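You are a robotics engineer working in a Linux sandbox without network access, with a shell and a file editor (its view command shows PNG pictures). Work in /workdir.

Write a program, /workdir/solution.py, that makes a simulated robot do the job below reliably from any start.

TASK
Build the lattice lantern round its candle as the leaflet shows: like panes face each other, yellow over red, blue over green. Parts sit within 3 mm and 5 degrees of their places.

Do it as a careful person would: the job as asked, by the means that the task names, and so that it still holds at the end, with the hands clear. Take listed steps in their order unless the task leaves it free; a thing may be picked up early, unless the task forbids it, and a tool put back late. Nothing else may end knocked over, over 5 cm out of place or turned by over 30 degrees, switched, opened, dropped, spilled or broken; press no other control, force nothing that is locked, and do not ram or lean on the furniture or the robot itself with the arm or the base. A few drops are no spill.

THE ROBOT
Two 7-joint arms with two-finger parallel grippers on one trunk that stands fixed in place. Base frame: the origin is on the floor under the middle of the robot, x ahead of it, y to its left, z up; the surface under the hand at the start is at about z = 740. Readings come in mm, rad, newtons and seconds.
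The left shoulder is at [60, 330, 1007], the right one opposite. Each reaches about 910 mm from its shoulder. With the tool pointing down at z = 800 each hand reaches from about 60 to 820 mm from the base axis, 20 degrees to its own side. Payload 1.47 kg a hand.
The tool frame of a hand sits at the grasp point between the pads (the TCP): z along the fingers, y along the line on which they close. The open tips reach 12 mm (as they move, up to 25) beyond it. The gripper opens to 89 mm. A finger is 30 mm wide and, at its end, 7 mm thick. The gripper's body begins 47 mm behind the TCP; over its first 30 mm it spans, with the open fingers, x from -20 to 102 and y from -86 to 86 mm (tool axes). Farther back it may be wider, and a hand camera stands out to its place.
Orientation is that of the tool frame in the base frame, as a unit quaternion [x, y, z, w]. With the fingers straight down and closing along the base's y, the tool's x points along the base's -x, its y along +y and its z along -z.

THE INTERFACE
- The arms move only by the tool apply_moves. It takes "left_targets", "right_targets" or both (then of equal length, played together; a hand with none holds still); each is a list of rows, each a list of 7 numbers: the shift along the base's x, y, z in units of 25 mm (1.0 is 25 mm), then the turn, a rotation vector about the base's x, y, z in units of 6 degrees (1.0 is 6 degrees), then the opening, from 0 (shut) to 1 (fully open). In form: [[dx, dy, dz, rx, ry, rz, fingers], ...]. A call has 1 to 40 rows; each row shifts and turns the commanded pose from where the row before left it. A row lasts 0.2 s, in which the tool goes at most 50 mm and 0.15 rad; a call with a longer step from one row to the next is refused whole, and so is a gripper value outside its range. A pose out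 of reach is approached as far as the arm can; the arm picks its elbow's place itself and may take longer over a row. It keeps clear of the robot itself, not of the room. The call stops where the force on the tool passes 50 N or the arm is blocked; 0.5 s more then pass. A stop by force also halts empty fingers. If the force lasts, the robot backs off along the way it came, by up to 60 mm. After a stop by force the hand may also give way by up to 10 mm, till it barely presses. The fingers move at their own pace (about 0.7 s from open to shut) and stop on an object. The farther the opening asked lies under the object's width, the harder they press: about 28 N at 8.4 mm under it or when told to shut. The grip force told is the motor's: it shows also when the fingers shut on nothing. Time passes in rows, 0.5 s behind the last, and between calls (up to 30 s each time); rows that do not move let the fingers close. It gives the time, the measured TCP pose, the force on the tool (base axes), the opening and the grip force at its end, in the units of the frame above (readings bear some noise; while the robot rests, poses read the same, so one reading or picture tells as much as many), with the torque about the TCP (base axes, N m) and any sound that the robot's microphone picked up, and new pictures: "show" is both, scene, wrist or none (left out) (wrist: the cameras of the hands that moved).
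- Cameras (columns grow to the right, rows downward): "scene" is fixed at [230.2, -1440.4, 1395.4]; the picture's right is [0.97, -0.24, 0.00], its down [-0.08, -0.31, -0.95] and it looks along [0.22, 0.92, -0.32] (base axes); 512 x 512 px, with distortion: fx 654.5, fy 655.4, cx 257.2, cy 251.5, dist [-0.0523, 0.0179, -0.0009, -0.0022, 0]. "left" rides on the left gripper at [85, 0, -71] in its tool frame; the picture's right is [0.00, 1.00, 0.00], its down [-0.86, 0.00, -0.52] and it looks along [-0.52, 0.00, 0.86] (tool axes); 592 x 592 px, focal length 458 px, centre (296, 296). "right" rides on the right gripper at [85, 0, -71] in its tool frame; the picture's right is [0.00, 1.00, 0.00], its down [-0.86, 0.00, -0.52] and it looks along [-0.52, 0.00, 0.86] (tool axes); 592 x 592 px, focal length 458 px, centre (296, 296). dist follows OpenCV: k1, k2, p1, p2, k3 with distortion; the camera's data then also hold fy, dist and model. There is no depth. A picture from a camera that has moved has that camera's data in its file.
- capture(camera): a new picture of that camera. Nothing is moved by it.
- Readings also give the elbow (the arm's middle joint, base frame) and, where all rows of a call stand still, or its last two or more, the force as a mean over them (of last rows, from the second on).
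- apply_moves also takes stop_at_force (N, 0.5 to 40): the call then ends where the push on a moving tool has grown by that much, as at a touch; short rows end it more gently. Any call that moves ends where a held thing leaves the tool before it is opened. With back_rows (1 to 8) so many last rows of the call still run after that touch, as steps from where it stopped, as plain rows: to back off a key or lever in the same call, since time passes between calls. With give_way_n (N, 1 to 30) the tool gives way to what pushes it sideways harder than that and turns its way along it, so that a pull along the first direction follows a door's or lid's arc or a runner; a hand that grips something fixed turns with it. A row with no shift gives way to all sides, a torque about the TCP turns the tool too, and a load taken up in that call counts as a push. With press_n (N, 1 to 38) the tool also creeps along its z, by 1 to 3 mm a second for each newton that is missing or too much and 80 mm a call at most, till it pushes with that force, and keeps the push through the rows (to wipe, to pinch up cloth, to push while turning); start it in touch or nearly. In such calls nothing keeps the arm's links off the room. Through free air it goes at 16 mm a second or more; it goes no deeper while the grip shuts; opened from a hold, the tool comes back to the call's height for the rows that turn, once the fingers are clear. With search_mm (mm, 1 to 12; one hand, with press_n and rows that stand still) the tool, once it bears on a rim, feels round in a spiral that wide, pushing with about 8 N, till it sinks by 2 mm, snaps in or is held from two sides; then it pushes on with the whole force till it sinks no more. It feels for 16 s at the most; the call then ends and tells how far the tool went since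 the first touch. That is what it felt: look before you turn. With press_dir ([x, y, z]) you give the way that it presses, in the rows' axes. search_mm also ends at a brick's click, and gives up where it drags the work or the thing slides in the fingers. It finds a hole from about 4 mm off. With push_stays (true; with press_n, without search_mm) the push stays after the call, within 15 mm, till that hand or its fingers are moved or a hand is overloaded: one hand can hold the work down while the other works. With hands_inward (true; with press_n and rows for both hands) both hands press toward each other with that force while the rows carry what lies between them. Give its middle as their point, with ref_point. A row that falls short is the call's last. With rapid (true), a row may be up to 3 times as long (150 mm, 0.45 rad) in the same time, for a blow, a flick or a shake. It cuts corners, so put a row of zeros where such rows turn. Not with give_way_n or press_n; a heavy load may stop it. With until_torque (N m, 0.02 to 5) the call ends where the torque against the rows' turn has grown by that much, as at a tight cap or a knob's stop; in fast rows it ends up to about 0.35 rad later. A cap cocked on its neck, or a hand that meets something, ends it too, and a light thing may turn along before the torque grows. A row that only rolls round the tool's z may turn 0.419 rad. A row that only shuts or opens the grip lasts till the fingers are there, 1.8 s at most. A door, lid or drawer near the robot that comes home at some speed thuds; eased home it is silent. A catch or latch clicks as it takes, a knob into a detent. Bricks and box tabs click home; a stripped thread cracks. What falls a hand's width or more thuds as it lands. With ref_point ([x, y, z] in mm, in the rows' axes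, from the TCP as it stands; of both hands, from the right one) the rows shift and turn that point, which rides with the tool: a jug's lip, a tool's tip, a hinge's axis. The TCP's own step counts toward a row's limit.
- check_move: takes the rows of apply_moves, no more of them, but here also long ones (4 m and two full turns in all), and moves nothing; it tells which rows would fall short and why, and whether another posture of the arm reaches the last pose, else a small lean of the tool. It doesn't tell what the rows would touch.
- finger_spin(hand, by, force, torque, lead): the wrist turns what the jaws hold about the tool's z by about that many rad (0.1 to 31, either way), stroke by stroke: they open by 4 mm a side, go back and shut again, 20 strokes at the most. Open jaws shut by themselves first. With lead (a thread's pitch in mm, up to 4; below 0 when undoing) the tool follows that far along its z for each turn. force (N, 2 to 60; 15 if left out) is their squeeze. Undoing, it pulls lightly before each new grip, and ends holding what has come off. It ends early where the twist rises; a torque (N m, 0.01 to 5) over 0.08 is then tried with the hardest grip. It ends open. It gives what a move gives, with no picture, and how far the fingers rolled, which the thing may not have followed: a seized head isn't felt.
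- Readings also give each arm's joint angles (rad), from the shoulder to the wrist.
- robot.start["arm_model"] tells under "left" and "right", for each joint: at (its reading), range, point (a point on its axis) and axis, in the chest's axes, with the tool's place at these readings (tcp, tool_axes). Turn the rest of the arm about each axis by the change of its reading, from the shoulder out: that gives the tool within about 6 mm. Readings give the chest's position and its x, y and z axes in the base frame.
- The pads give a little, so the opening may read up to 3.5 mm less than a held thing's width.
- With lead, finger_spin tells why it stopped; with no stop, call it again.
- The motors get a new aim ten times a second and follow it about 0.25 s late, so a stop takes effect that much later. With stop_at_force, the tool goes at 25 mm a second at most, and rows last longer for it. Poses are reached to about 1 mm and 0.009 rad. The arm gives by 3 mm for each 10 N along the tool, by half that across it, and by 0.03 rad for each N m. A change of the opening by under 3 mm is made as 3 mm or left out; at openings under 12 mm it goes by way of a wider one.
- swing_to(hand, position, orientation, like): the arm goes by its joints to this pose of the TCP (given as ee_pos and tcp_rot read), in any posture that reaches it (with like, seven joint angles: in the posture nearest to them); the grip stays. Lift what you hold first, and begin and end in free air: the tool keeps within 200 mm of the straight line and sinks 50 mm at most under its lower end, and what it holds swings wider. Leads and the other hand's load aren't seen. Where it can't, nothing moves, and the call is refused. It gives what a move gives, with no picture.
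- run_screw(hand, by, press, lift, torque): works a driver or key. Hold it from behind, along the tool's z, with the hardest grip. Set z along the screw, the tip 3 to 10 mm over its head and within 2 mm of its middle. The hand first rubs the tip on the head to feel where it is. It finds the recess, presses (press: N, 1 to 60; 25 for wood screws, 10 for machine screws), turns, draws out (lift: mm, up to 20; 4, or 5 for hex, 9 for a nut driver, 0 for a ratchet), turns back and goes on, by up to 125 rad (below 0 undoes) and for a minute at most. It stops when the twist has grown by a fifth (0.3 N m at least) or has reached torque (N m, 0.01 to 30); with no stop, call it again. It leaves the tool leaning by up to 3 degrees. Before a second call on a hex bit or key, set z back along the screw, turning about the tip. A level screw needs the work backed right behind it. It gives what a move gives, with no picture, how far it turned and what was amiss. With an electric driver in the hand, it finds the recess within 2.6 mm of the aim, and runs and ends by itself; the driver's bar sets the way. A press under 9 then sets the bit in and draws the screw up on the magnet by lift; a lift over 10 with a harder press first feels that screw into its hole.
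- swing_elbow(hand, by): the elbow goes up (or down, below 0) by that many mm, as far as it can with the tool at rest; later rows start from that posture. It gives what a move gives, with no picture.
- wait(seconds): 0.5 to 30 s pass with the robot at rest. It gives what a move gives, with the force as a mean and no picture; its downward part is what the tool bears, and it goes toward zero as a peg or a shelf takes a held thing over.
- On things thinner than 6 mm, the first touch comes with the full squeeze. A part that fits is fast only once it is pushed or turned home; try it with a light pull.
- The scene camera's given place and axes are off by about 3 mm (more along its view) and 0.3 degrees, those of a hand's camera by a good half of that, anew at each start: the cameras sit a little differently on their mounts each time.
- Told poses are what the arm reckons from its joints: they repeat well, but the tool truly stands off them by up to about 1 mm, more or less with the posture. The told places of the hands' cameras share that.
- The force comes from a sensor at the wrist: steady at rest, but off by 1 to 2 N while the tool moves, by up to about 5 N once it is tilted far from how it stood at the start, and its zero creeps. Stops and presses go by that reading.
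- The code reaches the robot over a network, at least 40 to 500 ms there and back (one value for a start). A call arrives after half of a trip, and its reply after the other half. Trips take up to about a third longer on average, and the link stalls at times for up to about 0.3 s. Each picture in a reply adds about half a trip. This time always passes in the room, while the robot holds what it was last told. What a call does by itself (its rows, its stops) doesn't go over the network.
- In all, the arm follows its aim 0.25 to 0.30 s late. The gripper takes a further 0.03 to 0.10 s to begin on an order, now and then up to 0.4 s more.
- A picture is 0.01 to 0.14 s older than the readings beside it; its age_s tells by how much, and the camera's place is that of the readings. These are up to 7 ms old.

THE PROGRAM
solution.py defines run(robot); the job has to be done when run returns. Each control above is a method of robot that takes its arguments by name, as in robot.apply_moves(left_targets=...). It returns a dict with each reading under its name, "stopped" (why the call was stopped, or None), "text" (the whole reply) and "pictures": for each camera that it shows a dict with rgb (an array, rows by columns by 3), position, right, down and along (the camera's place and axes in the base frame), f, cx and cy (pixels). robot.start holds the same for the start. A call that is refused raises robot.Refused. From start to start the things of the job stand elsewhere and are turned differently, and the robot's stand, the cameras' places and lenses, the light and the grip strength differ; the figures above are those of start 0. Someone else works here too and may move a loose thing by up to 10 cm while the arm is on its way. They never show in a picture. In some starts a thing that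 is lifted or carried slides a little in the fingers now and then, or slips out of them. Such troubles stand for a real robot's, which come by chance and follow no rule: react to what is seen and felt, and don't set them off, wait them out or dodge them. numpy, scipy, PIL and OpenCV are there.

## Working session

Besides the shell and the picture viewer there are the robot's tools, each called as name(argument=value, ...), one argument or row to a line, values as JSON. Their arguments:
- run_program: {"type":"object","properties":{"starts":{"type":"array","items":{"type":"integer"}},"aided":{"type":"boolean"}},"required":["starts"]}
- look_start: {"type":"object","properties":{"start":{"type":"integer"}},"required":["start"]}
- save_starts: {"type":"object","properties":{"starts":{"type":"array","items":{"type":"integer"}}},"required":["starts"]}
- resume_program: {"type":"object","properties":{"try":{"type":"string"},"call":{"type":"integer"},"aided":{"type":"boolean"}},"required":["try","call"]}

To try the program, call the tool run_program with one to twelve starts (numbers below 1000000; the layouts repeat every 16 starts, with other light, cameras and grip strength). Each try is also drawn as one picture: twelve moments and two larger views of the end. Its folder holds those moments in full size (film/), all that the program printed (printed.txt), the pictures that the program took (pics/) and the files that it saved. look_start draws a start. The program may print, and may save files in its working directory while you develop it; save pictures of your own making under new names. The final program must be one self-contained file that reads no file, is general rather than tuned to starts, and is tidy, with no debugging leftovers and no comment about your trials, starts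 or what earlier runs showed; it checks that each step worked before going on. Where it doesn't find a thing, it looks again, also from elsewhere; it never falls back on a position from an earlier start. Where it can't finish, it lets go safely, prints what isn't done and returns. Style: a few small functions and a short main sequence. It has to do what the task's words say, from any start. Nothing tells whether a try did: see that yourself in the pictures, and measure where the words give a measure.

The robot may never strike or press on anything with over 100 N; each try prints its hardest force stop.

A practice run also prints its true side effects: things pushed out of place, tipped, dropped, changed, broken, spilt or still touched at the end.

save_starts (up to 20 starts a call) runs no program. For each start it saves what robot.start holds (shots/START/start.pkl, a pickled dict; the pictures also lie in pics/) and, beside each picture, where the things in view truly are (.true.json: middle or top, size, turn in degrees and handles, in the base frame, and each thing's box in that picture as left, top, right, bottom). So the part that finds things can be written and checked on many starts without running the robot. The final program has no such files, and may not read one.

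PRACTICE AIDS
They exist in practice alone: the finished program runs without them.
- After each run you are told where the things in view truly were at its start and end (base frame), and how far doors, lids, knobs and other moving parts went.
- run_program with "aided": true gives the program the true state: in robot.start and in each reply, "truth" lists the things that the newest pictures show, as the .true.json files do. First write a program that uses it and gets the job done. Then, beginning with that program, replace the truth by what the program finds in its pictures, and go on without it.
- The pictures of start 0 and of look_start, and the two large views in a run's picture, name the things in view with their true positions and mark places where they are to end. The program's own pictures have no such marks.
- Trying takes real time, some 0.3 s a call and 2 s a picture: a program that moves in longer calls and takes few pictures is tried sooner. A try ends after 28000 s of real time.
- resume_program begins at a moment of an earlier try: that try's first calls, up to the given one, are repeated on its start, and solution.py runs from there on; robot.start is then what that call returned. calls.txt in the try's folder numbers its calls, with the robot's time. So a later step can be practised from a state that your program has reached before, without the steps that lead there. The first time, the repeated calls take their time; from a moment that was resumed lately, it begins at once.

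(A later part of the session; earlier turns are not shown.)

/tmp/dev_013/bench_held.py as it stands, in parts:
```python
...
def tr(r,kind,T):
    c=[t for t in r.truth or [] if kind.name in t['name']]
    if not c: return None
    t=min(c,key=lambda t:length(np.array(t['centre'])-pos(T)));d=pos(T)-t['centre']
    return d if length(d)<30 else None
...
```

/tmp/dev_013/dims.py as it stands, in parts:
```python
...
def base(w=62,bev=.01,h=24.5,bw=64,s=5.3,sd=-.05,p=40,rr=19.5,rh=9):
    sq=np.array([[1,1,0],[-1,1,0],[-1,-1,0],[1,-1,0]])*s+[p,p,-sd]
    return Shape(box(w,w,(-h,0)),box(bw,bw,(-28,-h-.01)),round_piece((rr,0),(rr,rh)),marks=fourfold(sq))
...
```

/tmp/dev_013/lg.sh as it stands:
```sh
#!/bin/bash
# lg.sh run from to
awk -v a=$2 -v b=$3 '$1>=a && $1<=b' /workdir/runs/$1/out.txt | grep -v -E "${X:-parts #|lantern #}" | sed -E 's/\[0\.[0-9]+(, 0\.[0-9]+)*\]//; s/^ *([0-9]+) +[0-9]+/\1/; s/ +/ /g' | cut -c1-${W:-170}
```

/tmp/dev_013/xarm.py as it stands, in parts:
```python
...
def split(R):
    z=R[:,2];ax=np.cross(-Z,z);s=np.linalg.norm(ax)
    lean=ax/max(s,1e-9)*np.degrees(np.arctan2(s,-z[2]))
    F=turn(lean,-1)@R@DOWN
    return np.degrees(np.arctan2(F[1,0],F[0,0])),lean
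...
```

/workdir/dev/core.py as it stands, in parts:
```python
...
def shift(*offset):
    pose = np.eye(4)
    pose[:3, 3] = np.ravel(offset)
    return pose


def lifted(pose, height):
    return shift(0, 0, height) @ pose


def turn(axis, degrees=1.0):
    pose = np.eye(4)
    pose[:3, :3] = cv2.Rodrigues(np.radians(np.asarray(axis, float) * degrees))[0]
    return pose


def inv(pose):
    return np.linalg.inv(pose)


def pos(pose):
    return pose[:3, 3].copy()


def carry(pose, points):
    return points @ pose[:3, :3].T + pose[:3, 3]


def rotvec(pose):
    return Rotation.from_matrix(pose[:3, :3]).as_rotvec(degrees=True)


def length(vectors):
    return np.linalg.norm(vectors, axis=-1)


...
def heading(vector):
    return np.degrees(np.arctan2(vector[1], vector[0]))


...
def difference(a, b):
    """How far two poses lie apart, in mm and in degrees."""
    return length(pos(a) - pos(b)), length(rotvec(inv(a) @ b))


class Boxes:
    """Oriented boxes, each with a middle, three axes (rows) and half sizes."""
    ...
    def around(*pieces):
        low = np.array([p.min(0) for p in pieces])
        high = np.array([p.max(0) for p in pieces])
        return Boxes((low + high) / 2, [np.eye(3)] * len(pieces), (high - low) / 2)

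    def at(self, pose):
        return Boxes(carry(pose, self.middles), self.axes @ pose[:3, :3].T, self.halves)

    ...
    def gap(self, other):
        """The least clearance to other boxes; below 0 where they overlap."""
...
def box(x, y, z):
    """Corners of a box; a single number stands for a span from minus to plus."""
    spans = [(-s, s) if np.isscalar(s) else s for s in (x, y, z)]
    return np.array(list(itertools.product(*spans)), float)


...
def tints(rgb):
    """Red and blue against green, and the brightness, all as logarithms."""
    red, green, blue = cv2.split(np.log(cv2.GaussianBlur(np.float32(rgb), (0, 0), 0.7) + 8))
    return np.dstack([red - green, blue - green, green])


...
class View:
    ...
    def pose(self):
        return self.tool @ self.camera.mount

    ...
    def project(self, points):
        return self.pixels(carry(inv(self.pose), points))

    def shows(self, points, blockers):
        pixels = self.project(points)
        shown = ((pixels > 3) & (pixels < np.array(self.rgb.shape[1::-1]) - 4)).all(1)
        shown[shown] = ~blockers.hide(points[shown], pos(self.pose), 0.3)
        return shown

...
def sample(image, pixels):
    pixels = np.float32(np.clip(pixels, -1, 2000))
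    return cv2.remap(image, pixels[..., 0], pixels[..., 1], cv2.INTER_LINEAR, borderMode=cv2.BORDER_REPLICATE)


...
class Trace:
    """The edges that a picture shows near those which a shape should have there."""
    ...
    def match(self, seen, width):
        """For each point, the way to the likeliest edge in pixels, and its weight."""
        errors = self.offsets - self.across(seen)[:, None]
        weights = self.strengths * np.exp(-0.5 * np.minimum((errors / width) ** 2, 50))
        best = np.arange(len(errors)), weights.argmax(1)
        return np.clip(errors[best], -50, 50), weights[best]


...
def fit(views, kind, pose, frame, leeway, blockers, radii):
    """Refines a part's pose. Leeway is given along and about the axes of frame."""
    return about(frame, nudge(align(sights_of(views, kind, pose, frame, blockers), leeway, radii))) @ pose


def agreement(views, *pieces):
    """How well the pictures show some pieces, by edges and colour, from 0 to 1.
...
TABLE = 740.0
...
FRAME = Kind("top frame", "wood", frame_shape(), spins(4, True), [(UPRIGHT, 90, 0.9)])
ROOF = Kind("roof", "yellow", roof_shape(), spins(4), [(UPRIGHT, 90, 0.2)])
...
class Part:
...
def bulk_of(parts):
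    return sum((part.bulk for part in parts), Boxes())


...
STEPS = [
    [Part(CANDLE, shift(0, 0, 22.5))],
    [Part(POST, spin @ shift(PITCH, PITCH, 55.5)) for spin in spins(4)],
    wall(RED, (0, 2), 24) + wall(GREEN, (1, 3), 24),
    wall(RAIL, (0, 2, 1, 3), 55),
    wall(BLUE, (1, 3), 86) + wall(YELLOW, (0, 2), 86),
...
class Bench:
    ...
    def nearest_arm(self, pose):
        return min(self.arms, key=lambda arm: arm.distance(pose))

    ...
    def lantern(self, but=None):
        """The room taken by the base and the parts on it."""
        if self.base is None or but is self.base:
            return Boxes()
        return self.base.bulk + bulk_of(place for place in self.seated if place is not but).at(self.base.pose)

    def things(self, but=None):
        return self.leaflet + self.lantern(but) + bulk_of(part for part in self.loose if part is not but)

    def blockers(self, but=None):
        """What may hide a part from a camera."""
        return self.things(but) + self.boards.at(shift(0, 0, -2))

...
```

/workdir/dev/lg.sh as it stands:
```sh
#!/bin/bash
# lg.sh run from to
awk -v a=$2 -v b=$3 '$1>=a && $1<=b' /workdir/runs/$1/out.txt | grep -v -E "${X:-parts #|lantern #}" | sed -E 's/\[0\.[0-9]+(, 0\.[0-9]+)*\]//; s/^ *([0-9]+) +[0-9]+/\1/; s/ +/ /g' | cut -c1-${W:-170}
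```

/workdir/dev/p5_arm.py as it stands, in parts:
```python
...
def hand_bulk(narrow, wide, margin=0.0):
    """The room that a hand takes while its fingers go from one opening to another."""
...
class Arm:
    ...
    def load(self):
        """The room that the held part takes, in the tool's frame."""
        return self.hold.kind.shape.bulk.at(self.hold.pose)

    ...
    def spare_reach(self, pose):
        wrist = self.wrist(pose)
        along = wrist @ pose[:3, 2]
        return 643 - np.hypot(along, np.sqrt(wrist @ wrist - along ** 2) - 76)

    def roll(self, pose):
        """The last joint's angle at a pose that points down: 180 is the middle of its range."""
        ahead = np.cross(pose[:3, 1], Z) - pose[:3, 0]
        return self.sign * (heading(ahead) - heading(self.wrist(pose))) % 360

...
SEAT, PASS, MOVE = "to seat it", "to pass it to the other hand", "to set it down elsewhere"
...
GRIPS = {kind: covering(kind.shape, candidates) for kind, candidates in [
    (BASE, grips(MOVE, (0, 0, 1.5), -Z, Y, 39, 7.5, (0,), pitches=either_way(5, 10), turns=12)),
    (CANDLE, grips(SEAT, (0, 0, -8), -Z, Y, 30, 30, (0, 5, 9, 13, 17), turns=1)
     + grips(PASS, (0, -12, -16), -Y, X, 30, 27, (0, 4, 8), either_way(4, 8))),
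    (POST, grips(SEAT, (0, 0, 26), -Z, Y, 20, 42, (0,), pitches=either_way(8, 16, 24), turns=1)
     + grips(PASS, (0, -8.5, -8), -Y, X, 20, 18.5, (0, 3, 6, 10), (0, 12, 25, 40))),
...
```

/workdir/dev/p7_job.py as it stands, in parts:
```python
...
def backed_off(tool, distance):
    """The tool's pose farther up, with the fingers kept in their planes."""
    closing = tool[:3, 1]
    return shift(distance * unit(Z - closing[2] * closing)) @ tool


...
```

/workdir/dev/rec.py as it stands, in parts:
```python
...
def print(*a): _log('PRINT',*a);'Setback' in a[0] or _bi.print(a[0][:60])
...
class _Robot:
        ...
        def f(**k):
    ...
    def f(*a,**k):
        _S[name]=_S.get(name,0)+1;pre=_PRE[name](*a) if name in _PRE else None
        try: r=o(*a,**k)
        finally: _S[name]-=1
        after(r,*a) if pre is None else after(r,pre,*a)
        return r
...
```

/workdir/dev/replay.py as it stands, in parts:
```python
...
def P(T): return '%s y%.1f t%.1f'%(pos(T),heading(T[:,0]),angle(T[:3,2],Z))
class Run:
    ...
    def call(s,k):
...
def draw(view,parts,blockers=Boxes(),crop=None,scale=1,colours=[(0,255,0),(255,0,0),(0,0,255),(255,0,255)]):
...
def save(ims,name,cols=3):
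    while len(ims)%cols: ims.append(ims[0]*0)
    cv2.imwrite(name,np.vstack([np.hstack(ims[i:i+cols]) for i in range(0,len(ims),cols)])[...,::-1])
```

View /workdir/v1.png

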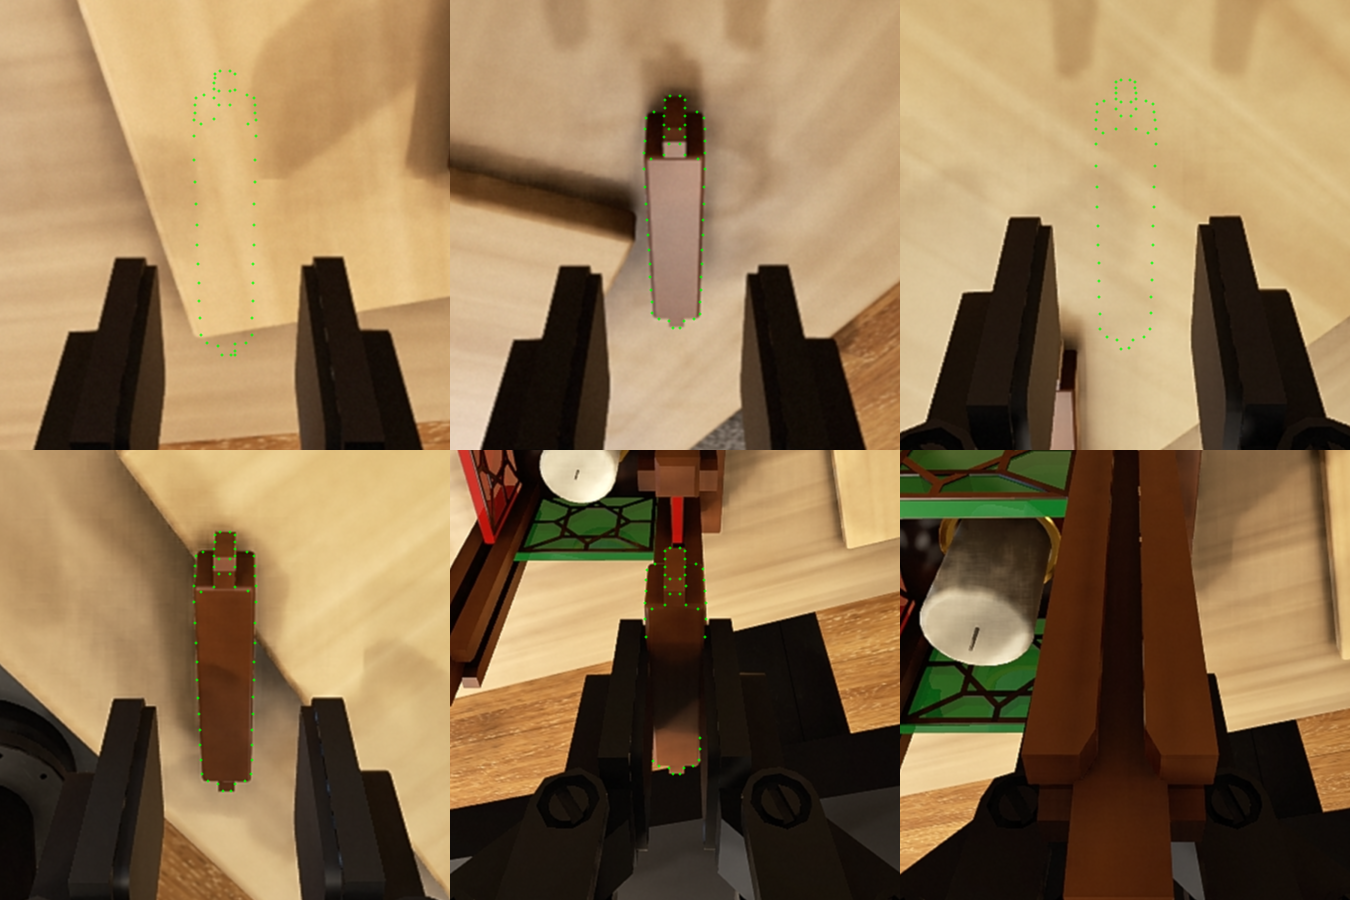

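```bash
cd /workdir/dev && bash lg.sh 014_start18 500 750 | grep -E "measure|PRINT|put down|grasped" | cut -c1-110; echo; bash lg.sh 014_start21 660 945 | grep -E " pane \[.*rack|^[0-9]+ pane|PRINT|put down|grasped" | sed 's/rack.*//' | uniq -f1 | cut -c1-110; cat > t11.py <<'E'
from replay import *
r=Run('014_start21');ims=[]
for n in(700,930):
    k=[k for k,c in enumerate(r.calls) if c[0]=='measure' and c[1]>n and c[2][1][1]=='green pane'][0]
    b,(v,kind,starts,bl,res)=r.call(k)
    ims+=[draw(x,[Part(kind,res),[p for p in b.loose if p.kind is not kind]],Boxes(),crop=(pos(res),225)) for x in v[:3]]
save(ims,'/workdir/v1.png')
E
python3 t11.py
```

```text
507 grasped left op 12.0 cost 0 depth 12.7 use seat lean 14 roll 193
510 PRINT Setback: INJECTED 85.
560 measure #78 rail [485.1 243.7 757.5] y60.4 t0.0 d0.5 s0.81 
568 grasped left op 12.0 cost 0 depth 12.7 use seat lean 0 roll 252
592 measure #84 rail [553.1 149.8 753.9] y149.9 t19.5 d0.9 s0.74 ERR [-0.9 1.8 0.9] -0 tilt20
601 measure #85 rail [553.1 149.8 754.1] y149.9 t19.8 d0.7 s0.75 ERR [-0.9 1.8 1.1] -0 tilt20
609 grasped left op 12.0 cost 8 depth 12.7 use seat lean 17 roll 176
612 PRINT Setback: INJECTED 86.
662 measure #88 rail [647. 201.4 757. ] y84.0 t0.0 d1.3 s0.79 ERR [-1. 1.4 -0. ] 0 tilt0
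670 grasped left op 12.0 cost 0 depth 12.7 use seat lean 0 roll 96
694 measure #94 rail [502.5 41.5 747.5] y71.4 t0.0 d1.1 s0.76 ERR [-0.5 1.5 0.5] 0 tilt0
703 measure #95 rail [502.6 41.6 747.3] y71.4 t0.0 d0.2 s0.76 ERR [-0.4 1.6 0.3] 0 tilt0
711 grasped left op 12.0 cost 24 depth 12.7 use seat lean 24 roll 115
719 put down [490. 70. 747.] y71.3 t0.0
729 measure #97 rail [489.6 68.3 747.3] y71.2 t0.0 d1.8 s0.80 ERR [-0.4 1.3 0.3] 0 tilt0
737 grasped left op 12.0 cost 0 depth 12.7 use seat lean 0 roll 102
750 PRINT Setback: no rail is to be seen.

660 grasped right op 4.0 cost 0 depth 19.0 use seat lean 0 roll 92
683 pane [ 657.7 -224.9 774.2] y88.2 t7.5 ERR [-1.3 -1.9 0.2] 0 tilt8 
691 grasped right op 4.0 cost 0 depth 19.0 use seat lean 8 roll 101
694 PRINT Setback: INJECTED 80.
744 pane [ 703.9 -248.9 742.1] y88.9 t90.0 ERR [-2.1 -1.9 0.1] -0 tilt90 
753 pane [ 651.2 -334.6 774. ] y88.5 t0.0 ERR [-1.8 -1.6 0. ] 0 tilt0 
761 grasped right op 68.8 cost 0 depth 16.0 use set lean 0 roll 181
769 put down [ 740. -360. 764.] y88.3 t0.0
779 pane [ 703.7 -248.9 742.3] y89.0 t90.0 ERR [-2.3 -1.9 0.3] 0 tilt90 
797 pane [ 744.2 -360.6 764.2] y88.3 t9.2 ERR [ 2.2 -1.6 0.2] 0 tilt0 
805 grasped right op 68.8 cost 0 depth 16.0 use set lean 9 roll 179
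813 put down [ 750. -390. 764.2] y-91.7 t9.2
823 pane [ 703.8 -248.8 742.3] y89.0 t90.0 ERR [-2.2 -1.8 0.3] -0 tilt90 
832 pane [ 611.3 -333.2 774. ] y88.3 t0.0 ERR [-1.7 -1.2 0. ] 0 tilt0 
840 grasped right op 68.8 cost 0 depth 16.0 use set lean 0 roll 181
848 put down [ 510. -480. 764.] y88.3 t0.0
848 PRINT Setback: the green pane is still hemmed in.
896 pane [ 703.7 -249. 741.9] y88.9 t90.0 ERR [-2.3 -2. -0.1] -0 tilt90 
914 pane [ 750.9 -389.6 764.2] y88.3 t11.6 ERR [ 2.9 -1.6 0.2] 0 tilt0 
922 grasped right op 68.8 cost 0 depth 16.0 use set lean 12 roll 176
930 put down [ 750. -420. 763.9] y-91.7 t11.6
940 pane [ 703.8 -248.9 742.1] y88.9 t90.0 ERR [-2.2 -1.9 0.1] -0 tilt90 
940 PRINT Setback: there is no room to take the green pane.
```

View /workdir/v1.png

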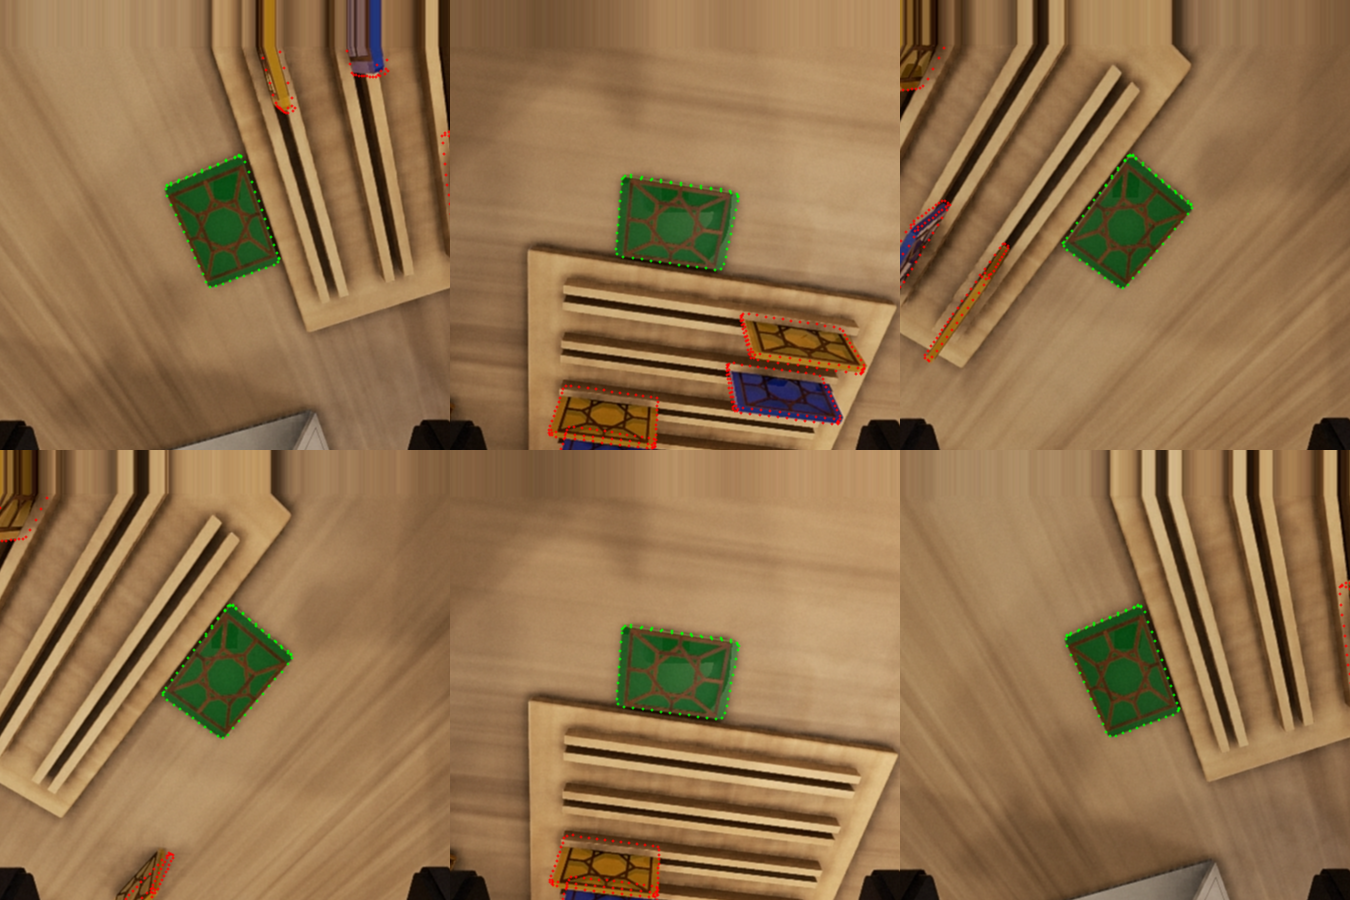

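```bash
cd /workdir/dev && cat > t12.py <<'E'
from replay import *
def why(b,part,uses=(SEAT,PASS,MOVE),n=6):
    a=b.nearest_arm(part.pose);o=[]
    for l,g in itertools.product(part.kind.likenesses,GRIPS[part.kind]):
        tool=part.pose@l@g.rock@g.tool
        if tool[2,2]<-.68 and g.use in uses:
            h=hand_bulk(g.width,g.opening,1)
            gs=[min(h.at(backed_off(tool,z)).gap(B) for z in(0,35,90)) for B in(b.leaflet,b.lantern(),bulk_of(p for p in b.loose if p is not part),b.boards,Boxes.around(box((250, 1200), 900, (TABLE - 50, TABLE))))]
            o.append((min(gs),g.use[3:7],g.width,round(g.depth,1),np.round(gs,1),round(a.spare_reach(tool)),round(a.roll(tool))))
    for x in sorted(o,key=lambda x:-x[0])[:n]: print('  ',*x[1:])
if __name__=='__main__':
  for d,n,name in(('014_start21',930,'green pane'),('014_start26',505,'red pane')):
    r=Run(d);k=[k for k,c in enumerate(r.calls) if c[0]=='measure' and c[1]>n and c[2][1][1]==name][0]
    b,(v,kind,starts,bl,res)=r.call(k);part=min(b.loose,key=lambda p:length(pos(p.pose)-pos(res)));part.pose=res
    print(d,P(res),b.leaflet.middles,b.leaflet.axes[0,1]);why(b,part,n=4)
E
python3 t12.py; bash lg.sh 014_start26 455 600 | grep -E "^[0-9]+ pane|PRINT|put down|grasped" | sed 's/rack.*//' | cut -c1-110
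```

```text
014_start21 [ 703.8 -248.9  742.1] y88.9 t90.0 [[791.4  79.4 870.4]] [0. 1. 0.]
   pass 69 4.7 [-1.5 78.  19.3 -1.8 -0.6] 82 8
   pass 69 4.7 [-1.5 78.  49.  -1.8 -0.6] 82 188
   pass 69 4.7 [-1.5 78.  49.  -1.8 -0.6] 82 188
   pass 69 4.7 [-1.5 78.  19.3 -1.8 -0.6] 82 8
014_start26 [ 624.8 -492.1  742. ] y105.1 t93.3 [[940.9  13.3 870.4]] [0.1 1.  0. ]
   set  69.0 3.5 [243.1 276.3  55.1  19.5   0.1] 136 328
   set  69.0 3.5 [233.6 276.3  55.1  19.5   0.1] 136 148
   set  69.0 3.5 [233.6 276.3  55.1  19.5   0.1] 136 148
   set  69.0 3.5 [243.1 276.3  55.1  19.5   0.1] 136 328
484 pane [ 672.6 -335.2 779.9] y104.8 t31.5 ERR [ 3.6 -0.2 -0.1] -0 tilt32 
502 pane [ 672.8 -335.2 779.9] y104.9 t31.7 ERR [ 3.8 -0.2 -0.1] -0 tilt32 
510 grasped right op 68.9 cost 11 depth 16.0 use set lean 32 roll 160
518 put down [ 630. -490. 761.5] y104.8 t31.7
528 pane [ 624.8 -492.1 742. ] y105.1 t93.3 ERR [ 3.8 -1.1 0. ] 0 tilt90 
528 PRINT Setback: there is no room to take the red pane.
575 pane [ 624.6 -491.9 742.2] y104.8 t90.0 ERR [ 3.6 -0.9 0.2] -0 tilt90 
583 grasped right op 68.9 cost 36 depth 3.2 use pass lean 0 roll 149
600 pane [540.2 -71.9 951. ] y-179.8 t0.0 ERR [ 3.2 -0.9 0. ] 0 tilt180 
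```

```bash
cd /workdir && grep -B4 "feel False above goal -8" runs/014_start20/out.txt runs/014_start19/out.txt | grep -E "feel|held" | cut -c1-150; cat > solution.py <<'E'
import numpy as np
from scipy.spatial.transform import Rotation as R
def run(robot):
    s=robot.start
    for h in('left','right'): print(h,s[h+'_ee_pos'],s[h+'_tcp_rot'],s[h+'_joint angles'],s[h+'_opening'],s[h+'_grasp_force'])
    if s['clock']<400:
        goal={'position': [582.89, -9.45, 963.84], 'orientation': [0.95, 0.27, -0.13, 0.04], 'like': [0.48, 0.71, 0.0, 1.06, 0.0, 1.37, 1.03]}
        q=(R.from_euler('z',-15+140,degrees=True)*R.from_euler('y',180,degrees=True)).as_quat().tolist()
        for g in(goal,dict(position=[440,230,1077],orientation=q,like=[.25,-.2,0,2,0,1.35,-.7]),goal):
            try: d=robot.swing_to(hand='left',**g);print(d['left_ee_pos'],d['left_joint angles'],d['clock'])
            except robot.Refused as e: print(e)
    else:
        h=min(('left','right'),key=lambda h:s[h+'_ee_pos'][2]);print(s[h+'_contact_force'],s['text'][-200:])
        for dz in(0,-1,-1,-1,-1,2,2):
            d=robot.apply_moves(**{h+'_targets':[[0,0,dz/25,0,0,0,0]]},show='wrist' if dz==0 else 'none');print(d[h+'_ee_pos'],d[h+'_contact_force'])
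E
```

```text
runs/014_start20/out.txt- 513   974  held #67 [ 0.1 -0.  -0. ] [ 0.  -0.3  0. ] s0.67 ERR [ 0.6 -0.5 -0.8] 0 tilt0
runs/014_start20/out.txt- 517   979  held #69 [ 0.1 -0.  -0.1] [ 0.  -0.1  0.1] s0.69 ERR [ 0.2 -0.9 -0.4] -0 tilt0
runs/014_start20/out.txt: 519   989  feel False above goal -8.0
runs/014_start20/out.txt-1094  2029  held #122 [-0.  -0.2 14.7] [ 0. -0. -0.] s0.34 
runs/014_start20/out.txt-1098  2033  held #124 [-0.1  0.1  0.4] [-0.  -0.   0.1] s0.27 
runs/014_start20/out.txt:1100  2041  feel False above goal -8.0
runs/014_start19/out.txt- 771  1499  held #98 [ 0.1  0.1 11.1] [-0.   0.2  0.1] s0.31 ERR [ 3.5  0.8 -9.2] 0 tilt0
runs/014_start19/out.txt- 775  1503  held #100 [-0.1 -0.2 -4.2] [0. 0. 0.] s0.28 ERR [ 3.6  0.4 -4.9] 0 tilt0
runs/014_start19/out.txt: 777  1511  feel False above goal -8.0
runs/014_start19/out.txt- 899  1728  held #110 [ 0.2 -0.  12.3] [ 0.   0.2 -0.1] s0.30 ERR [  4.   -0.  -11.8] 0 tilt0
runs/014_start19/out.txt- 903  1732  held #112 [-0.1  0.  -3.5] [-0.   0.   0.1] s0.26 ERR [ 4.2  0.6 -7.9] 0 tilt0
runs/014_start19/out.txt: 905  1740  feel False above goal -8.0
```

resume_program(
  try="014_start19",
  call=118,
)

```text
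start 19: the program ran to its end; ended at 273 s after 3 calls; force stops 0; side effects: lantern candle is still touched; picture: runs/015_start19/film.png
truly, at the start (base frame, mm): lantern base middle [645.0, -8.0, 758.0], turned -149.0 degrees; grooved post middle [722.0, 349.0, 818.0], turned -90.0 degrees; grooved post middle [722.0, 293.0, 818.0], turned -90.0 degrees; grooved post middle [722.0, 237.0, 818.0], turned -90.0 degrees; grooved post middle [722.0, 181.0, 818.0], turned -90.0 degrees; red pane middle [657.0, -391.0, 774.0], turned -100.0 degrees; yellow pane middle [675.0, -282.0, 774.0], turned -100.0 degrees; cross rail middle [542.0, 167.0, 757.0], turned 149.0 degrees; green pane middle [754.0, -296.0, 774.0], turned -100.0 degrees; blue pane middle [696.0, -397.0, 774.0], turned -100.0 degrees; cross rail middle [637.0, 125.0, 746.0], turned -179.0 degrees; red pane middle [715.0, -289.0, 774.0], turned -100.0 degrees; yellow pane middle [735.0, -404.0, 774.0], turned -100.0 degrees; cross rail middle [456.0, 152.0, 755.0], turned -12.0 degrees; green pane middle [617.0, -384.0, 774.0], turned -100.0 degrees; blue pane middle [636.0, -275.0, 774.0], turned -100.0 degrees
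truly, at the end (base frame, mm): lantern base middle [597.0, -1.0, 758.0], turned -149.0 degrees; grooved post middle [722.0, 349.0, 818.0], turned -90.0 degrees; grooved post middle [722.0, 293.0, 818.0], turned -90.0 degrees; grooved post middle [722.0, 237.0, 818.0], turned -90.0 degrees; grooved post middle [722.0, 181.0, 818.0], turned -90.0 degrees; red pane middle [657.0, -391.0, 774.0], turned -100.0 degrees; yellow pane middle [675.0, -282.0, 774.0], turned -100.0 degrees; cross rail middle [542.0, 167.0, 757.0], turned 149.0 degrees; green pane middle [754.0, -296.0, 774.0], turned -100.0 degrees; blue pane middle [696.0, -397.0, 774.0], turned -100.0 degrees; cross rail middle [637.0, 125.0, 746.0], turned -179.0 degrees; red pane middle [715.0, -289.0, 774.0], turned -100.0 degrees; yellow pane middle [735.0, -404.0, 774.0], turned -100.0 degrees; cross rail middle [456.0, 152.0, 755.0], turned -12.0 degrees; green pane middle [617.0, -384.0, 774.0], turned -100.0 degrees; blue pane middle [636.0, -275.0, 774.0], turned -100.0 degrees
left [670.7, 283.5, 963.0] [-0.258, 0.956, 0.036, 0.133] [0.042, 0.325, 0.098, 1.705, -0.253, 0.908, -2.347] 30.0 21.3
right [358.2, -399.2, 1078.4] [0.749, -0.663, 0.001, -0.003] [-0.243, -0.588, 0.009, 2.253, 0.009, 1.473, 1.211] 88.8 0.1
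[582.7, -9.0, 964.0] [0.431, 0.686, 0.089, 1.077, 0.185, 1.508, 1.037] 266.3
[439.9, 229.9, 1076.9] [0.297, -0.288, -0.033, 2.019, -0.009, 1.412, -0.696] 269.3
[583.2, -9.6, 963.9] [0.421, 0.696, 0.11, 1.063, 0.169, 1.517, 1.044] 272.4
```

```bash
cd /workdir/dev && cat > t10.py <<'E'
from replay import *
ims=[]
for d,k in(('014_start20',122),('014_start19',98),('014_start19',110)):
    r=Run(d);b,(x,kind,hold)=r.call(k);pose=x.tool@hold;ims.append(draw(x,[Part(kind,pose),Part(kind,lifted(pose,-12))],b.things(),crop=(pos(pose),160),scale=1.4))
    p=x.project(carry(pose,kind.shape.filling));print(np.round(np.float64(np.median(sample(tints(x.rgb)-x.camera.table_tint,p[None])[0][x.shows(carry(pose,kind.shape.filling),x.hands)],0)),2).tolist(),agreement([x],(kind,pose,b.things())))
save(ims,'/workdir/v1.png')
E
python3 t10.py
```

```text
[-0.07, 0.24, -0.31] 0.3072864732717
[-0.08, 0.26, -0.27] 0.23049949814246531
[-0.08, 0.26, -0.2] 0.2223963606631667
```

View /workdir/v1.png

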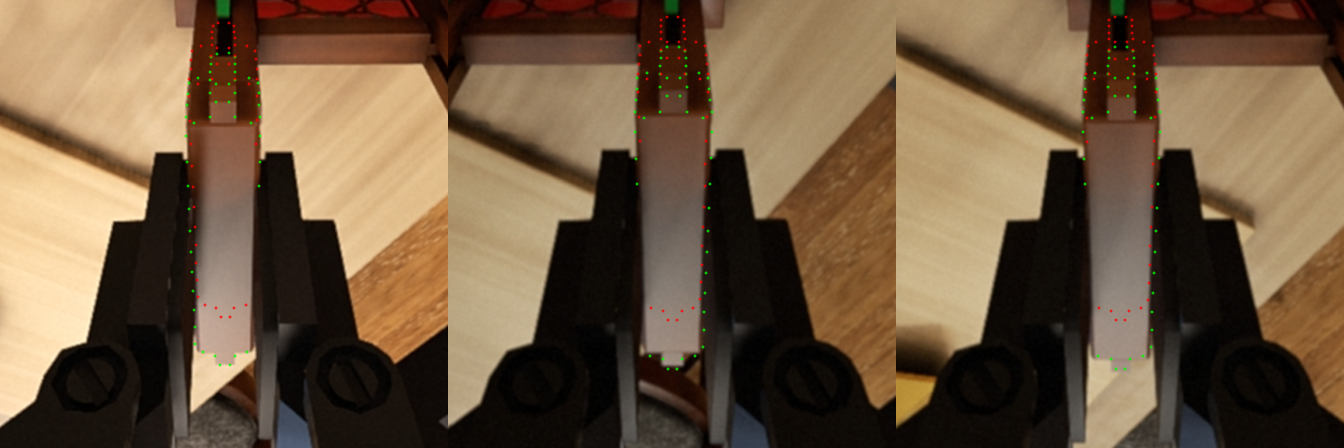

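```bash
cd /workdir/dev && cat > t13.py <<'E'
from bench_held import *
import dataclasses
def e1(v,kind,pose,bl):
    seen=inv(v.pose)@pose;t=Trace(v,kind.shape,kind.colour,seen,bl+v.hands,3)
    return np.sqrt(np.r_[t.match(seen,1.)[1]*np.where(t.outline,1,3),0,0,0,0]).mean()
def e2(v,kind,pose,bl):
    seen=inv(v.pose)@pose;t=Trace(v,kind.shape,'any',seen,bl+v.hands,3)
    return np.sqrt(np.r_[t.match(seen,1.)[1]*4,0,0,0,0]).mean()
F=[lambda v,*p:agreement([v],p),e1,e2];H={};L={}
for d in sys.argv[2:]:
    r=Run(d);first=None
    for k,c in enumerate(r.calls):
        if c[0]=='last':
            first=None;b,(v,kind,pose,bl)=r.call(k);rng=np.random.default_rng(k);a=rng.uniform(0,6.3);o=shift(rng.uniform(15,50)*np.array([np.cos(a),np.sin(a),0]))@pose
            o=fit(v,kind,o,shift(pos(o)),[1.5,1.5,.1,.05,.05,.5],bl,(7,4,2))
            L.setdefault(kind.name.split()[-1],[]).append([f(v[0],kind,p,bl) for f in F for p in(pose,o)])
        if c[0]!='held' or first is not None or c[2][1][1]=='candle': continue
        b,(v,kind,hold)=r.call(k);first=hold;tool=v.tool;bl=b.things()
        if tr(r,kind,tool@hold) is None or kind is ROOF: continue
        frame=shift(carry(tool,15*Z))@turn(Z,heading(tool[:,1])-90);sl=np.array((0,3,6,9,12,15,-3))
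        ps=[fit([v],kind,lifted(tool@hold,-s),frame,[.5,.3,3,1.5 if kind is FRAME else .3,1,.3],bl,(6,4,2)) for s in sl]
        H.setdefault(kind.name.split()[-1],[]).append([tr(r,kind,tool@hold)[2]]+[tr(r,kind,ps[np.argmax(np.array([f(v,kind,p,bl) for p in ps])-w*abs(sl))])[2] for f,w in((F[0],.001),(e1,.001),(e1,.003),(e2,.001),(e2,.003))])
pickle.dump((H,L),open(sys.argv[1],'wb'))
E
python3 t13.py /tmp/a.pkl 014_start{17,18,19,20,21,22} & python3 t13.py /tmp/b.pkl 014_start{23,25,26,28,30,31}; wait; python3 - <<'E'
import pickle,numpy as np
A,B=[pickle.load(open('/tmp/%s.pkl'%x,'rb')) for x in 'ab']
for k in A[0]: e=np.abs(A[0][k]+B[0].get(k,[]));print(k,len(e),(e>2.5).sum(0),e.max(0).round(1))
for k in A[1]: e=np.array(A[1][k]+B[1][k]);print(k,len(e),*['T%s F%s'%(np.sort(e[:,i])[:4].round(2),np.sort(e[:,i+1])[-2:].round(2)) for i in(0,2,4)])
E
```

```text
post 48 [0 0 0 0 0 0] [1.7 1.8 1.8 1.8 1.8 1.8]
pane 85 [3 1 1 1 1 1] [4.8 3.7 3.7 3.7 2.8 2.8]
rail 30 [1 2 0 0 0 0] [ 2.8 11.8  1.6  1.6  1.6  1.6]
base 7 T[0.14 0.66 0.67 0.68] F[0.21 0.26] T[0.2  0.66 0.67 0.68] F[0.22 0.26] T[0.27 0.79 0.79 0.8 ] F[0.29 0.3 ]
candle 21 T[0.47 0.49 0.51 0.55] F[0.19 0.26] T[0.54 0.55 0.56 0.58] F[0.22 0.26] T[0.69 0.69 0.7  0.71] F[0.35 0.38]
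post 65 T[0.6  0.61 0.61 0.61] F[0.26 0.28] T[0.6  0.61 0.61 0.61] F[0.29 0.29] T[0.69 0.69 0.7  0.7 ] F[0.4  0.43]
pane 122 T[0.4  0.4  0.52 0.53] F[0.4  0.42] T[0.4  0.4  0.52 0.53] F[0.41 0.42] T[0.47 0.47 0.62 0.64] F[0.62 0.62]
rail 85 T[0.   0.   0.2  0.21] F[0.33 0.38] T[0.07 0.11 0.56 0.61] F[0.33 0.38] T[0.12 0.2  0.68 0.71] F[0.45 0.51]
frame 15 T[0.51 0.6  0.6  0.62] F[0.23 0.24] T[0.51 0.6  0.6  0.62] F[0.23 0.24] T[0.64 0.69 0.69 0.71] F[0.34 0.35]
roof 15 T[0.49 0.5  0.51 0.55] F[0.21 0.25] T[0.49 0.5  0.55 0.55] F[0.21 0.25] T[0.63 0.64 0.69 0.71] F[0.29 0.35]
```

```bash
cd /workdir/dev && cat > t14.py <<'E'
from bench_held import *
C={};A={}
for d in sorted(glob.glob('../runs/014_*')):
    r=Run(d[8:]);o=[]
    for k,c in enumerate(r.calls):
        if c[0]=='held':
            m=r.vs[c[2][0][1]];T=shift(r.cams[m['side']].offset)@m['tool'];A.setdefault(m['side'],[]).append([*(carry(T,25*Z)-carry(m['aim'],25*Z)),*rotvec(T@inv(m['aim']))])
        if c[0]=='measure' and len(c[2][0])==4:
            name=c[2][1][1];goal=c[2][2][0];res=c[2][4];C.setdefault(name.split()[-1],[]).append([*(pos(res)-pos(goal)),*difference(res,goal)])
            if name in('roof','top frame'):
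                t={x['name'].split()[-1]:np.array(x['centre']) for x in c[4] if 'centre' in x};n=name.split()[-1]
                o.append('%s %s true %s'%(n,pos(res)-pos(goal),(t[n]-t['base'])[:2] if n in t and 'base' in t else ''))
    print(d[12:],*o)
np.set_printoptions(precision=2)
for k,e in C.items(): e=np.array(e);print(k,len(e),e.mean(0),e.std(0),np.abs(e).max(0))
for k,e in A.items(): e=np.array(e);print(k,len(e),e.mean(0),e.std(0),np.abs(e).max(0))
E
python3 t14.py; for k in candle post pane rail frame roof; do echo -n "$k "; cat ../runs/014_*/out.txt | awk '/===== check/{c=1;next} /=====/{c=0} c' | grep -E "measure.* $k " | sed -E 's/.* s(0\.[0-9]+).*/\1/' | sort | head -5 | tr '\n' ' '; done; echo; awk '/===== roof/{c=1} c' ../runs/014_start19/out.txt | cut -c1-150; awk '/===== roof/{c++} c>1' ../runs/014_start25/out.txt | cut -c1-150
```

```text
start17 frame [-0.2  0.5 -1.5] true  roof [ 0.1  0.3 -0.3] true 
start18
start19 frame [ 0.5 -0.2 -1.6] true  roof [ 1.   0.6 -0.2] true 
start20 frame [ 0.2  0.4 -1.8] true  roof [ 0.5 -1.1 -0.4] true 
start21
start22 frame [ 0.7  0.5 -1.5] true  roof [ 1.2 -0.4 -0.4] true 
start23 frame [-0.2  0.3 -1.2] true  roof [-0.8  0.8  0.5] true 
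start25 frame [ 0.4  0.4 -1.1] true  roof [ 1.6 -0.  -0.4] true 
start26 frame [ 0.4 -0.1 -0.9] true  roof [ 0.6 -0.6  0. ] true 
start28 frame [-0.   0.4 -1.8] true  roof [ 0.2  0.4 -0.9] true 
start30 frame [ 0.4 -0.2 -1. ] true  roof [ 0.2 -1.1  0.1] true 
start31 frame [ 0.5  0.6 -1.3] true  roof [-0.7  0.5 -0.3] true 
candle 12 [ 0.12 -0.02 -0.15  0.71  0.16] [0.51 0.32 0.38 0.19 0.11] [0.77 0.62 0.81 1.08 0.34]
post 48 [-0.    0.01  0.4   0.48  0.34] [0.12 0.11 0.36 0.29 0.25] [0.29 0.26 1.18 1.18 1.1 ]
pane 84 [0.13 0.16 0.02 0.61 0.26] [0.33 0.41 0.4  0.34 0.51] [0.98 2.46 0.79 2.62 4.45]
rail 40 [0.42 0.22 0.28 0.77 0.2 ] [0.34 0.32 0.34 0.22 0.19] [1.   0.73 0.8  1.23 0.93]
frame 10 [ 0.27  0.27 -1.38  1.49  0.12] [0.29 0.29 0.31 0.3  0.12] [0.65 0.56 1.85 1.9  0.4 ]
roof 10 [ 0.4  -0.06 -0.22  1.1   0.45] [0.73 0.67 0.35 0.31 0.26] [1.61 1.13 0.9  1.65 0.93]
left 226 [ 0.06 -0.01  0.07  0.05 -0.01  0.03] [0.37 0.34 0.34 0.16 0.16 0.13] [1.26 1.26 1.18 0.48 0.59 0.31]
right 225 [0.03 0.1  0.05 0.01 0.02 0.01] [0.4  0.4  0.31 0.17 0.15 0.15] [1.21 1.2  0.94 0.45 0.39 0.35]
candle 0.80 0.83 0.84 0.84 0.85 post 0.61 0.61 0.61 0.62 0.62 pane 0.57 0.58 0.59 0.60 0.60 rail 0.49 0.49 0.51 0.54 0.54 frame 0.68 0.68 0.70 0.71 0.71 roof 0.55 0.58 0.59 0.60 0.61 
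1221  2283 ===== roof [  0.    0.  126.5]
1231  2300  measure #162 roof [594.3 394.2 757.1] y30.2 t13.4 d0.3 s0.59 
1240  2314  measure #163 roof [594.3 394.2 757.2] y30.2 t13.4 d0.4 s0.58 
1245  2326  last look #164 [594.3 394.5 757.2] y30.2 t13.4 s0.50 
1248  2332  grasped left op 21.6 cost 0 depth 23.5 use seat lean 13 roll 167
1250  2337  weight 1.2 roof
1253  2340  held #165 [-0.8  0.3 -0.8] [-0.1 -0.5  0.2] s0.47 
1253  2340  lantern #166 True [ 1.1  0.1 -0. ] [ 0. -0. -0.] [0.56] ERR [5.  1.1 0.7] 0 tilt0
1257  2344  held #167 [ 0.2 -0.1 -0. ] [ 0.1  0.4 -0.2] s0.45 
1257  2344  lantern #168 True [-0.6 -0.   0. ] [ 0.   0.  -0.4] [0.49] ERR [4.4 1.1 0.7] 0 tilt0
1259  2349   ! apply l [599.4  -0.4 947.6] F [-1.1 -0.3 -0.1] op 21.6 []
1259  2349  feel True above goal 0.1
1261  2352 ===== check
1275  2372  lantern #169 True [-0.1 -0.3 -0. ] [-0.   0.   0.1] [0.57] ERR [4.3 0.8 0.7] 0 tilt0
1275  2372  measure #170 roof [602.3   0.5 894.5] y30.9 t0.0 d1.2 s0.55 
1275  2372 PRINT The lantern is built.
1276  2378 cpu 214.84224218900002
1532  2709 ===== roof [  0.    0.  126.5]
1542  2729  measure #221 roof [623.5 299.3 759. ] y1.5 t0.0 d0.2 s0.67 
1547  2737  last look #222 [623.7 299.7 759. ] y1.5 t0.0 s0.62 
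1550  2743  grasped left op 22.1 cost 0 depth 23.5 use seat lean 0 roll 95
1552  2747  weight 1.6 roof
1555  2751  held #223 [-0.5  0.3 -0.7] [-0.  -0.4  0.1] s0.44 
1555  2751  lantern #224 True [ 0.   0.3 -0. ] [0.  0.  0.3] [0.54] ERR [0.9 0.4 0.7] -0 tilt0
1559  2755  held #225 [-0.   0.   0.1] [ 0.1 -0.   0. ] s0.43 
1559  2755  lantern #226 True [ 0.  -0.3 -0. ] [-0.   0.  -0.5] [0.62] ERR [0.9 0.  0.7] -1 tilt0
1561  2759   ! apply l [601.   -0.1 947.7] F [-0.1 -0.6  0. ] op 22.1 []
1561  2759  feel True above goal -0.2
1563  2762 ===== check
1577  2782  lantern #227 True [-0.1  0.2  0. ] [0.  0.  0.5] [0.63] ERR [0.8 0.2 0.7] -0 tilt0
1577  2782  measure #228 roof [601.4   0.2 894.3] y160.6 t0.0 d1.7 s0.63 
1577  2782 PRINT The lantern is built.
1578  2787 cpu 224.717678668
```

```bash
cd /workdir/dev && cat > t15.py <<'E'
from bench_held import *
F={};T={}
for d in sorted(glob.glob('../runs/014_*'))+['../runs/013_start8','../runs/013_start11']:
    r=Run(d[8:])
    ks=[k for k,c in enumerate(r.calls) if c[0]=='held' and c[2][1][1]=='roof']
    if not ks: continue
    b,(v,kind,h0)=r.call(ks[0]);b,(v,kind,h1)=r.call(ks[-1]);R=v.tool[:3,:3].T
    c=r.calls[-1];goal,res=c[2][2][0],c[2][4];base=r.calls[-1][3]['base'][2]
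    print(d[12:],'err',(R@(pos(res)-pos(goal)))[:2],'held',(pos(h1)-pos(h0))[:2],'lantern used',(R@(pos(r.calls[-2][3]['base'][2])-pos(base)))[:2],'prev check',(R@(pos(r.calls[ks[0]][3]['base'][2])-pos(base)))[:2])
    for k,c in enumerate(r.calls):
        if c[0]=='lantern' and len(c[2][0])==4 and k+1<len(r.calls):
            b,(v,*_)=r.call(k+1);i=max(i for i,s in enumerate(STEPS) if s[0] in b.seated)
            for j,D in((i,T),(i+1,F)):
              for p in (STEPS+[[]])[j]:
                g=b.base.pose@p.pose;bl=b.blockers(but=p);q=fit(v,p.kind,g,g,[2,2,2,.1,.1,.1],bl,(7,5,3,2))
                D.setdefault(p.kind.name.split()[-1],[]).append((agreement(v,(p.kind,q,bl)),*difference(q,g)))
np.set_printoptions(precision=2)
for k in T: t,f=np.array(T[k]),np.array(F.get(k,[(0,0,0)]));print(k,'true',t[:,0].min().round(2),t[:,1:].max(0),'false',f[np.argsort(-f[:,0])[:3],:2].ravel())
E
python3 t15.py
```

```text
start17 err [ 0.  -0.3] held [ 0.3 -0.2] lantern used [-0.7 -1.1] prev check [0.3 0.1]
start19 err [ 1.  -0.6] held [-0.8  0.3] lantern used [ 0.1 -0.3] prev check [-0.4 -0.2]
start20 err [1.2 0.3] held [-1. -0.] lantern used [0.1 0.6] prev check [-0.1  0.3]
start22 err [1.3 0.2] held [-1.   0.2] lantern used [0.3 0.4] prev check [-0.1  0.1]
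start23 err [-0.9 -0.7] held [ 0.3 -0.1] lantern used [-1.2 -0.6] prev check [-0.4 -0.7]
start25 err [ 1.5 -0.5] held [-0.5  0.3] lantern used [0.2 0.1] prev check [0.1 0.1]
start26 err [ 0.9 -0. ] held [0. 0.] lantern used [0.2 0.1] prev check [-0.2  0.1]
start28 err [ 0.1 -0.4] held [-0.3  0.3] lantern used [ 0.1 -0.2] prev check [0.  0.5]
start30 err [1.  0.4] held [-0.  -0.1] lantern used [0.  0.2] prev check [0.  0.4]
start31 err [-0.8 -0.1] held [-0.3 -0.1] lantern used [-1.9 -0.5] prev check [-0.1  0.3]
start8 err [1.4 0.7] held [-1.3 -0.1] lantern used [ 0.3 -0.1] prev check [-0.   0.4]
start11 err [ 0.9 -0.7] held [-0.1 -0.1] lantern used [ 0.4 -0.1] prev check [-0.5 -0.3]
candle true 0.8 [1.08 0.01] false [0 0]
post true 0.61 [1.1  0.07] false [0.29 1.34 0.28 1.06 0.27 0.85]
pane true 0.56 [1.59 0.03] false [0.11 1.09 0.11 1.75 0.09 1.34]
rail true 0.49 [1.19 0.04] false [0.31 1.18 0.3  1.83 0.27 0.49]
frame true 0.68 [1.89 0.19] false [0.29 2.83 0.24 1.36 0.24 2.55]
roof true 0.55 [1.65 0.18] false [0.06 1.49 0.06 1.47 0.05 0.74]
```

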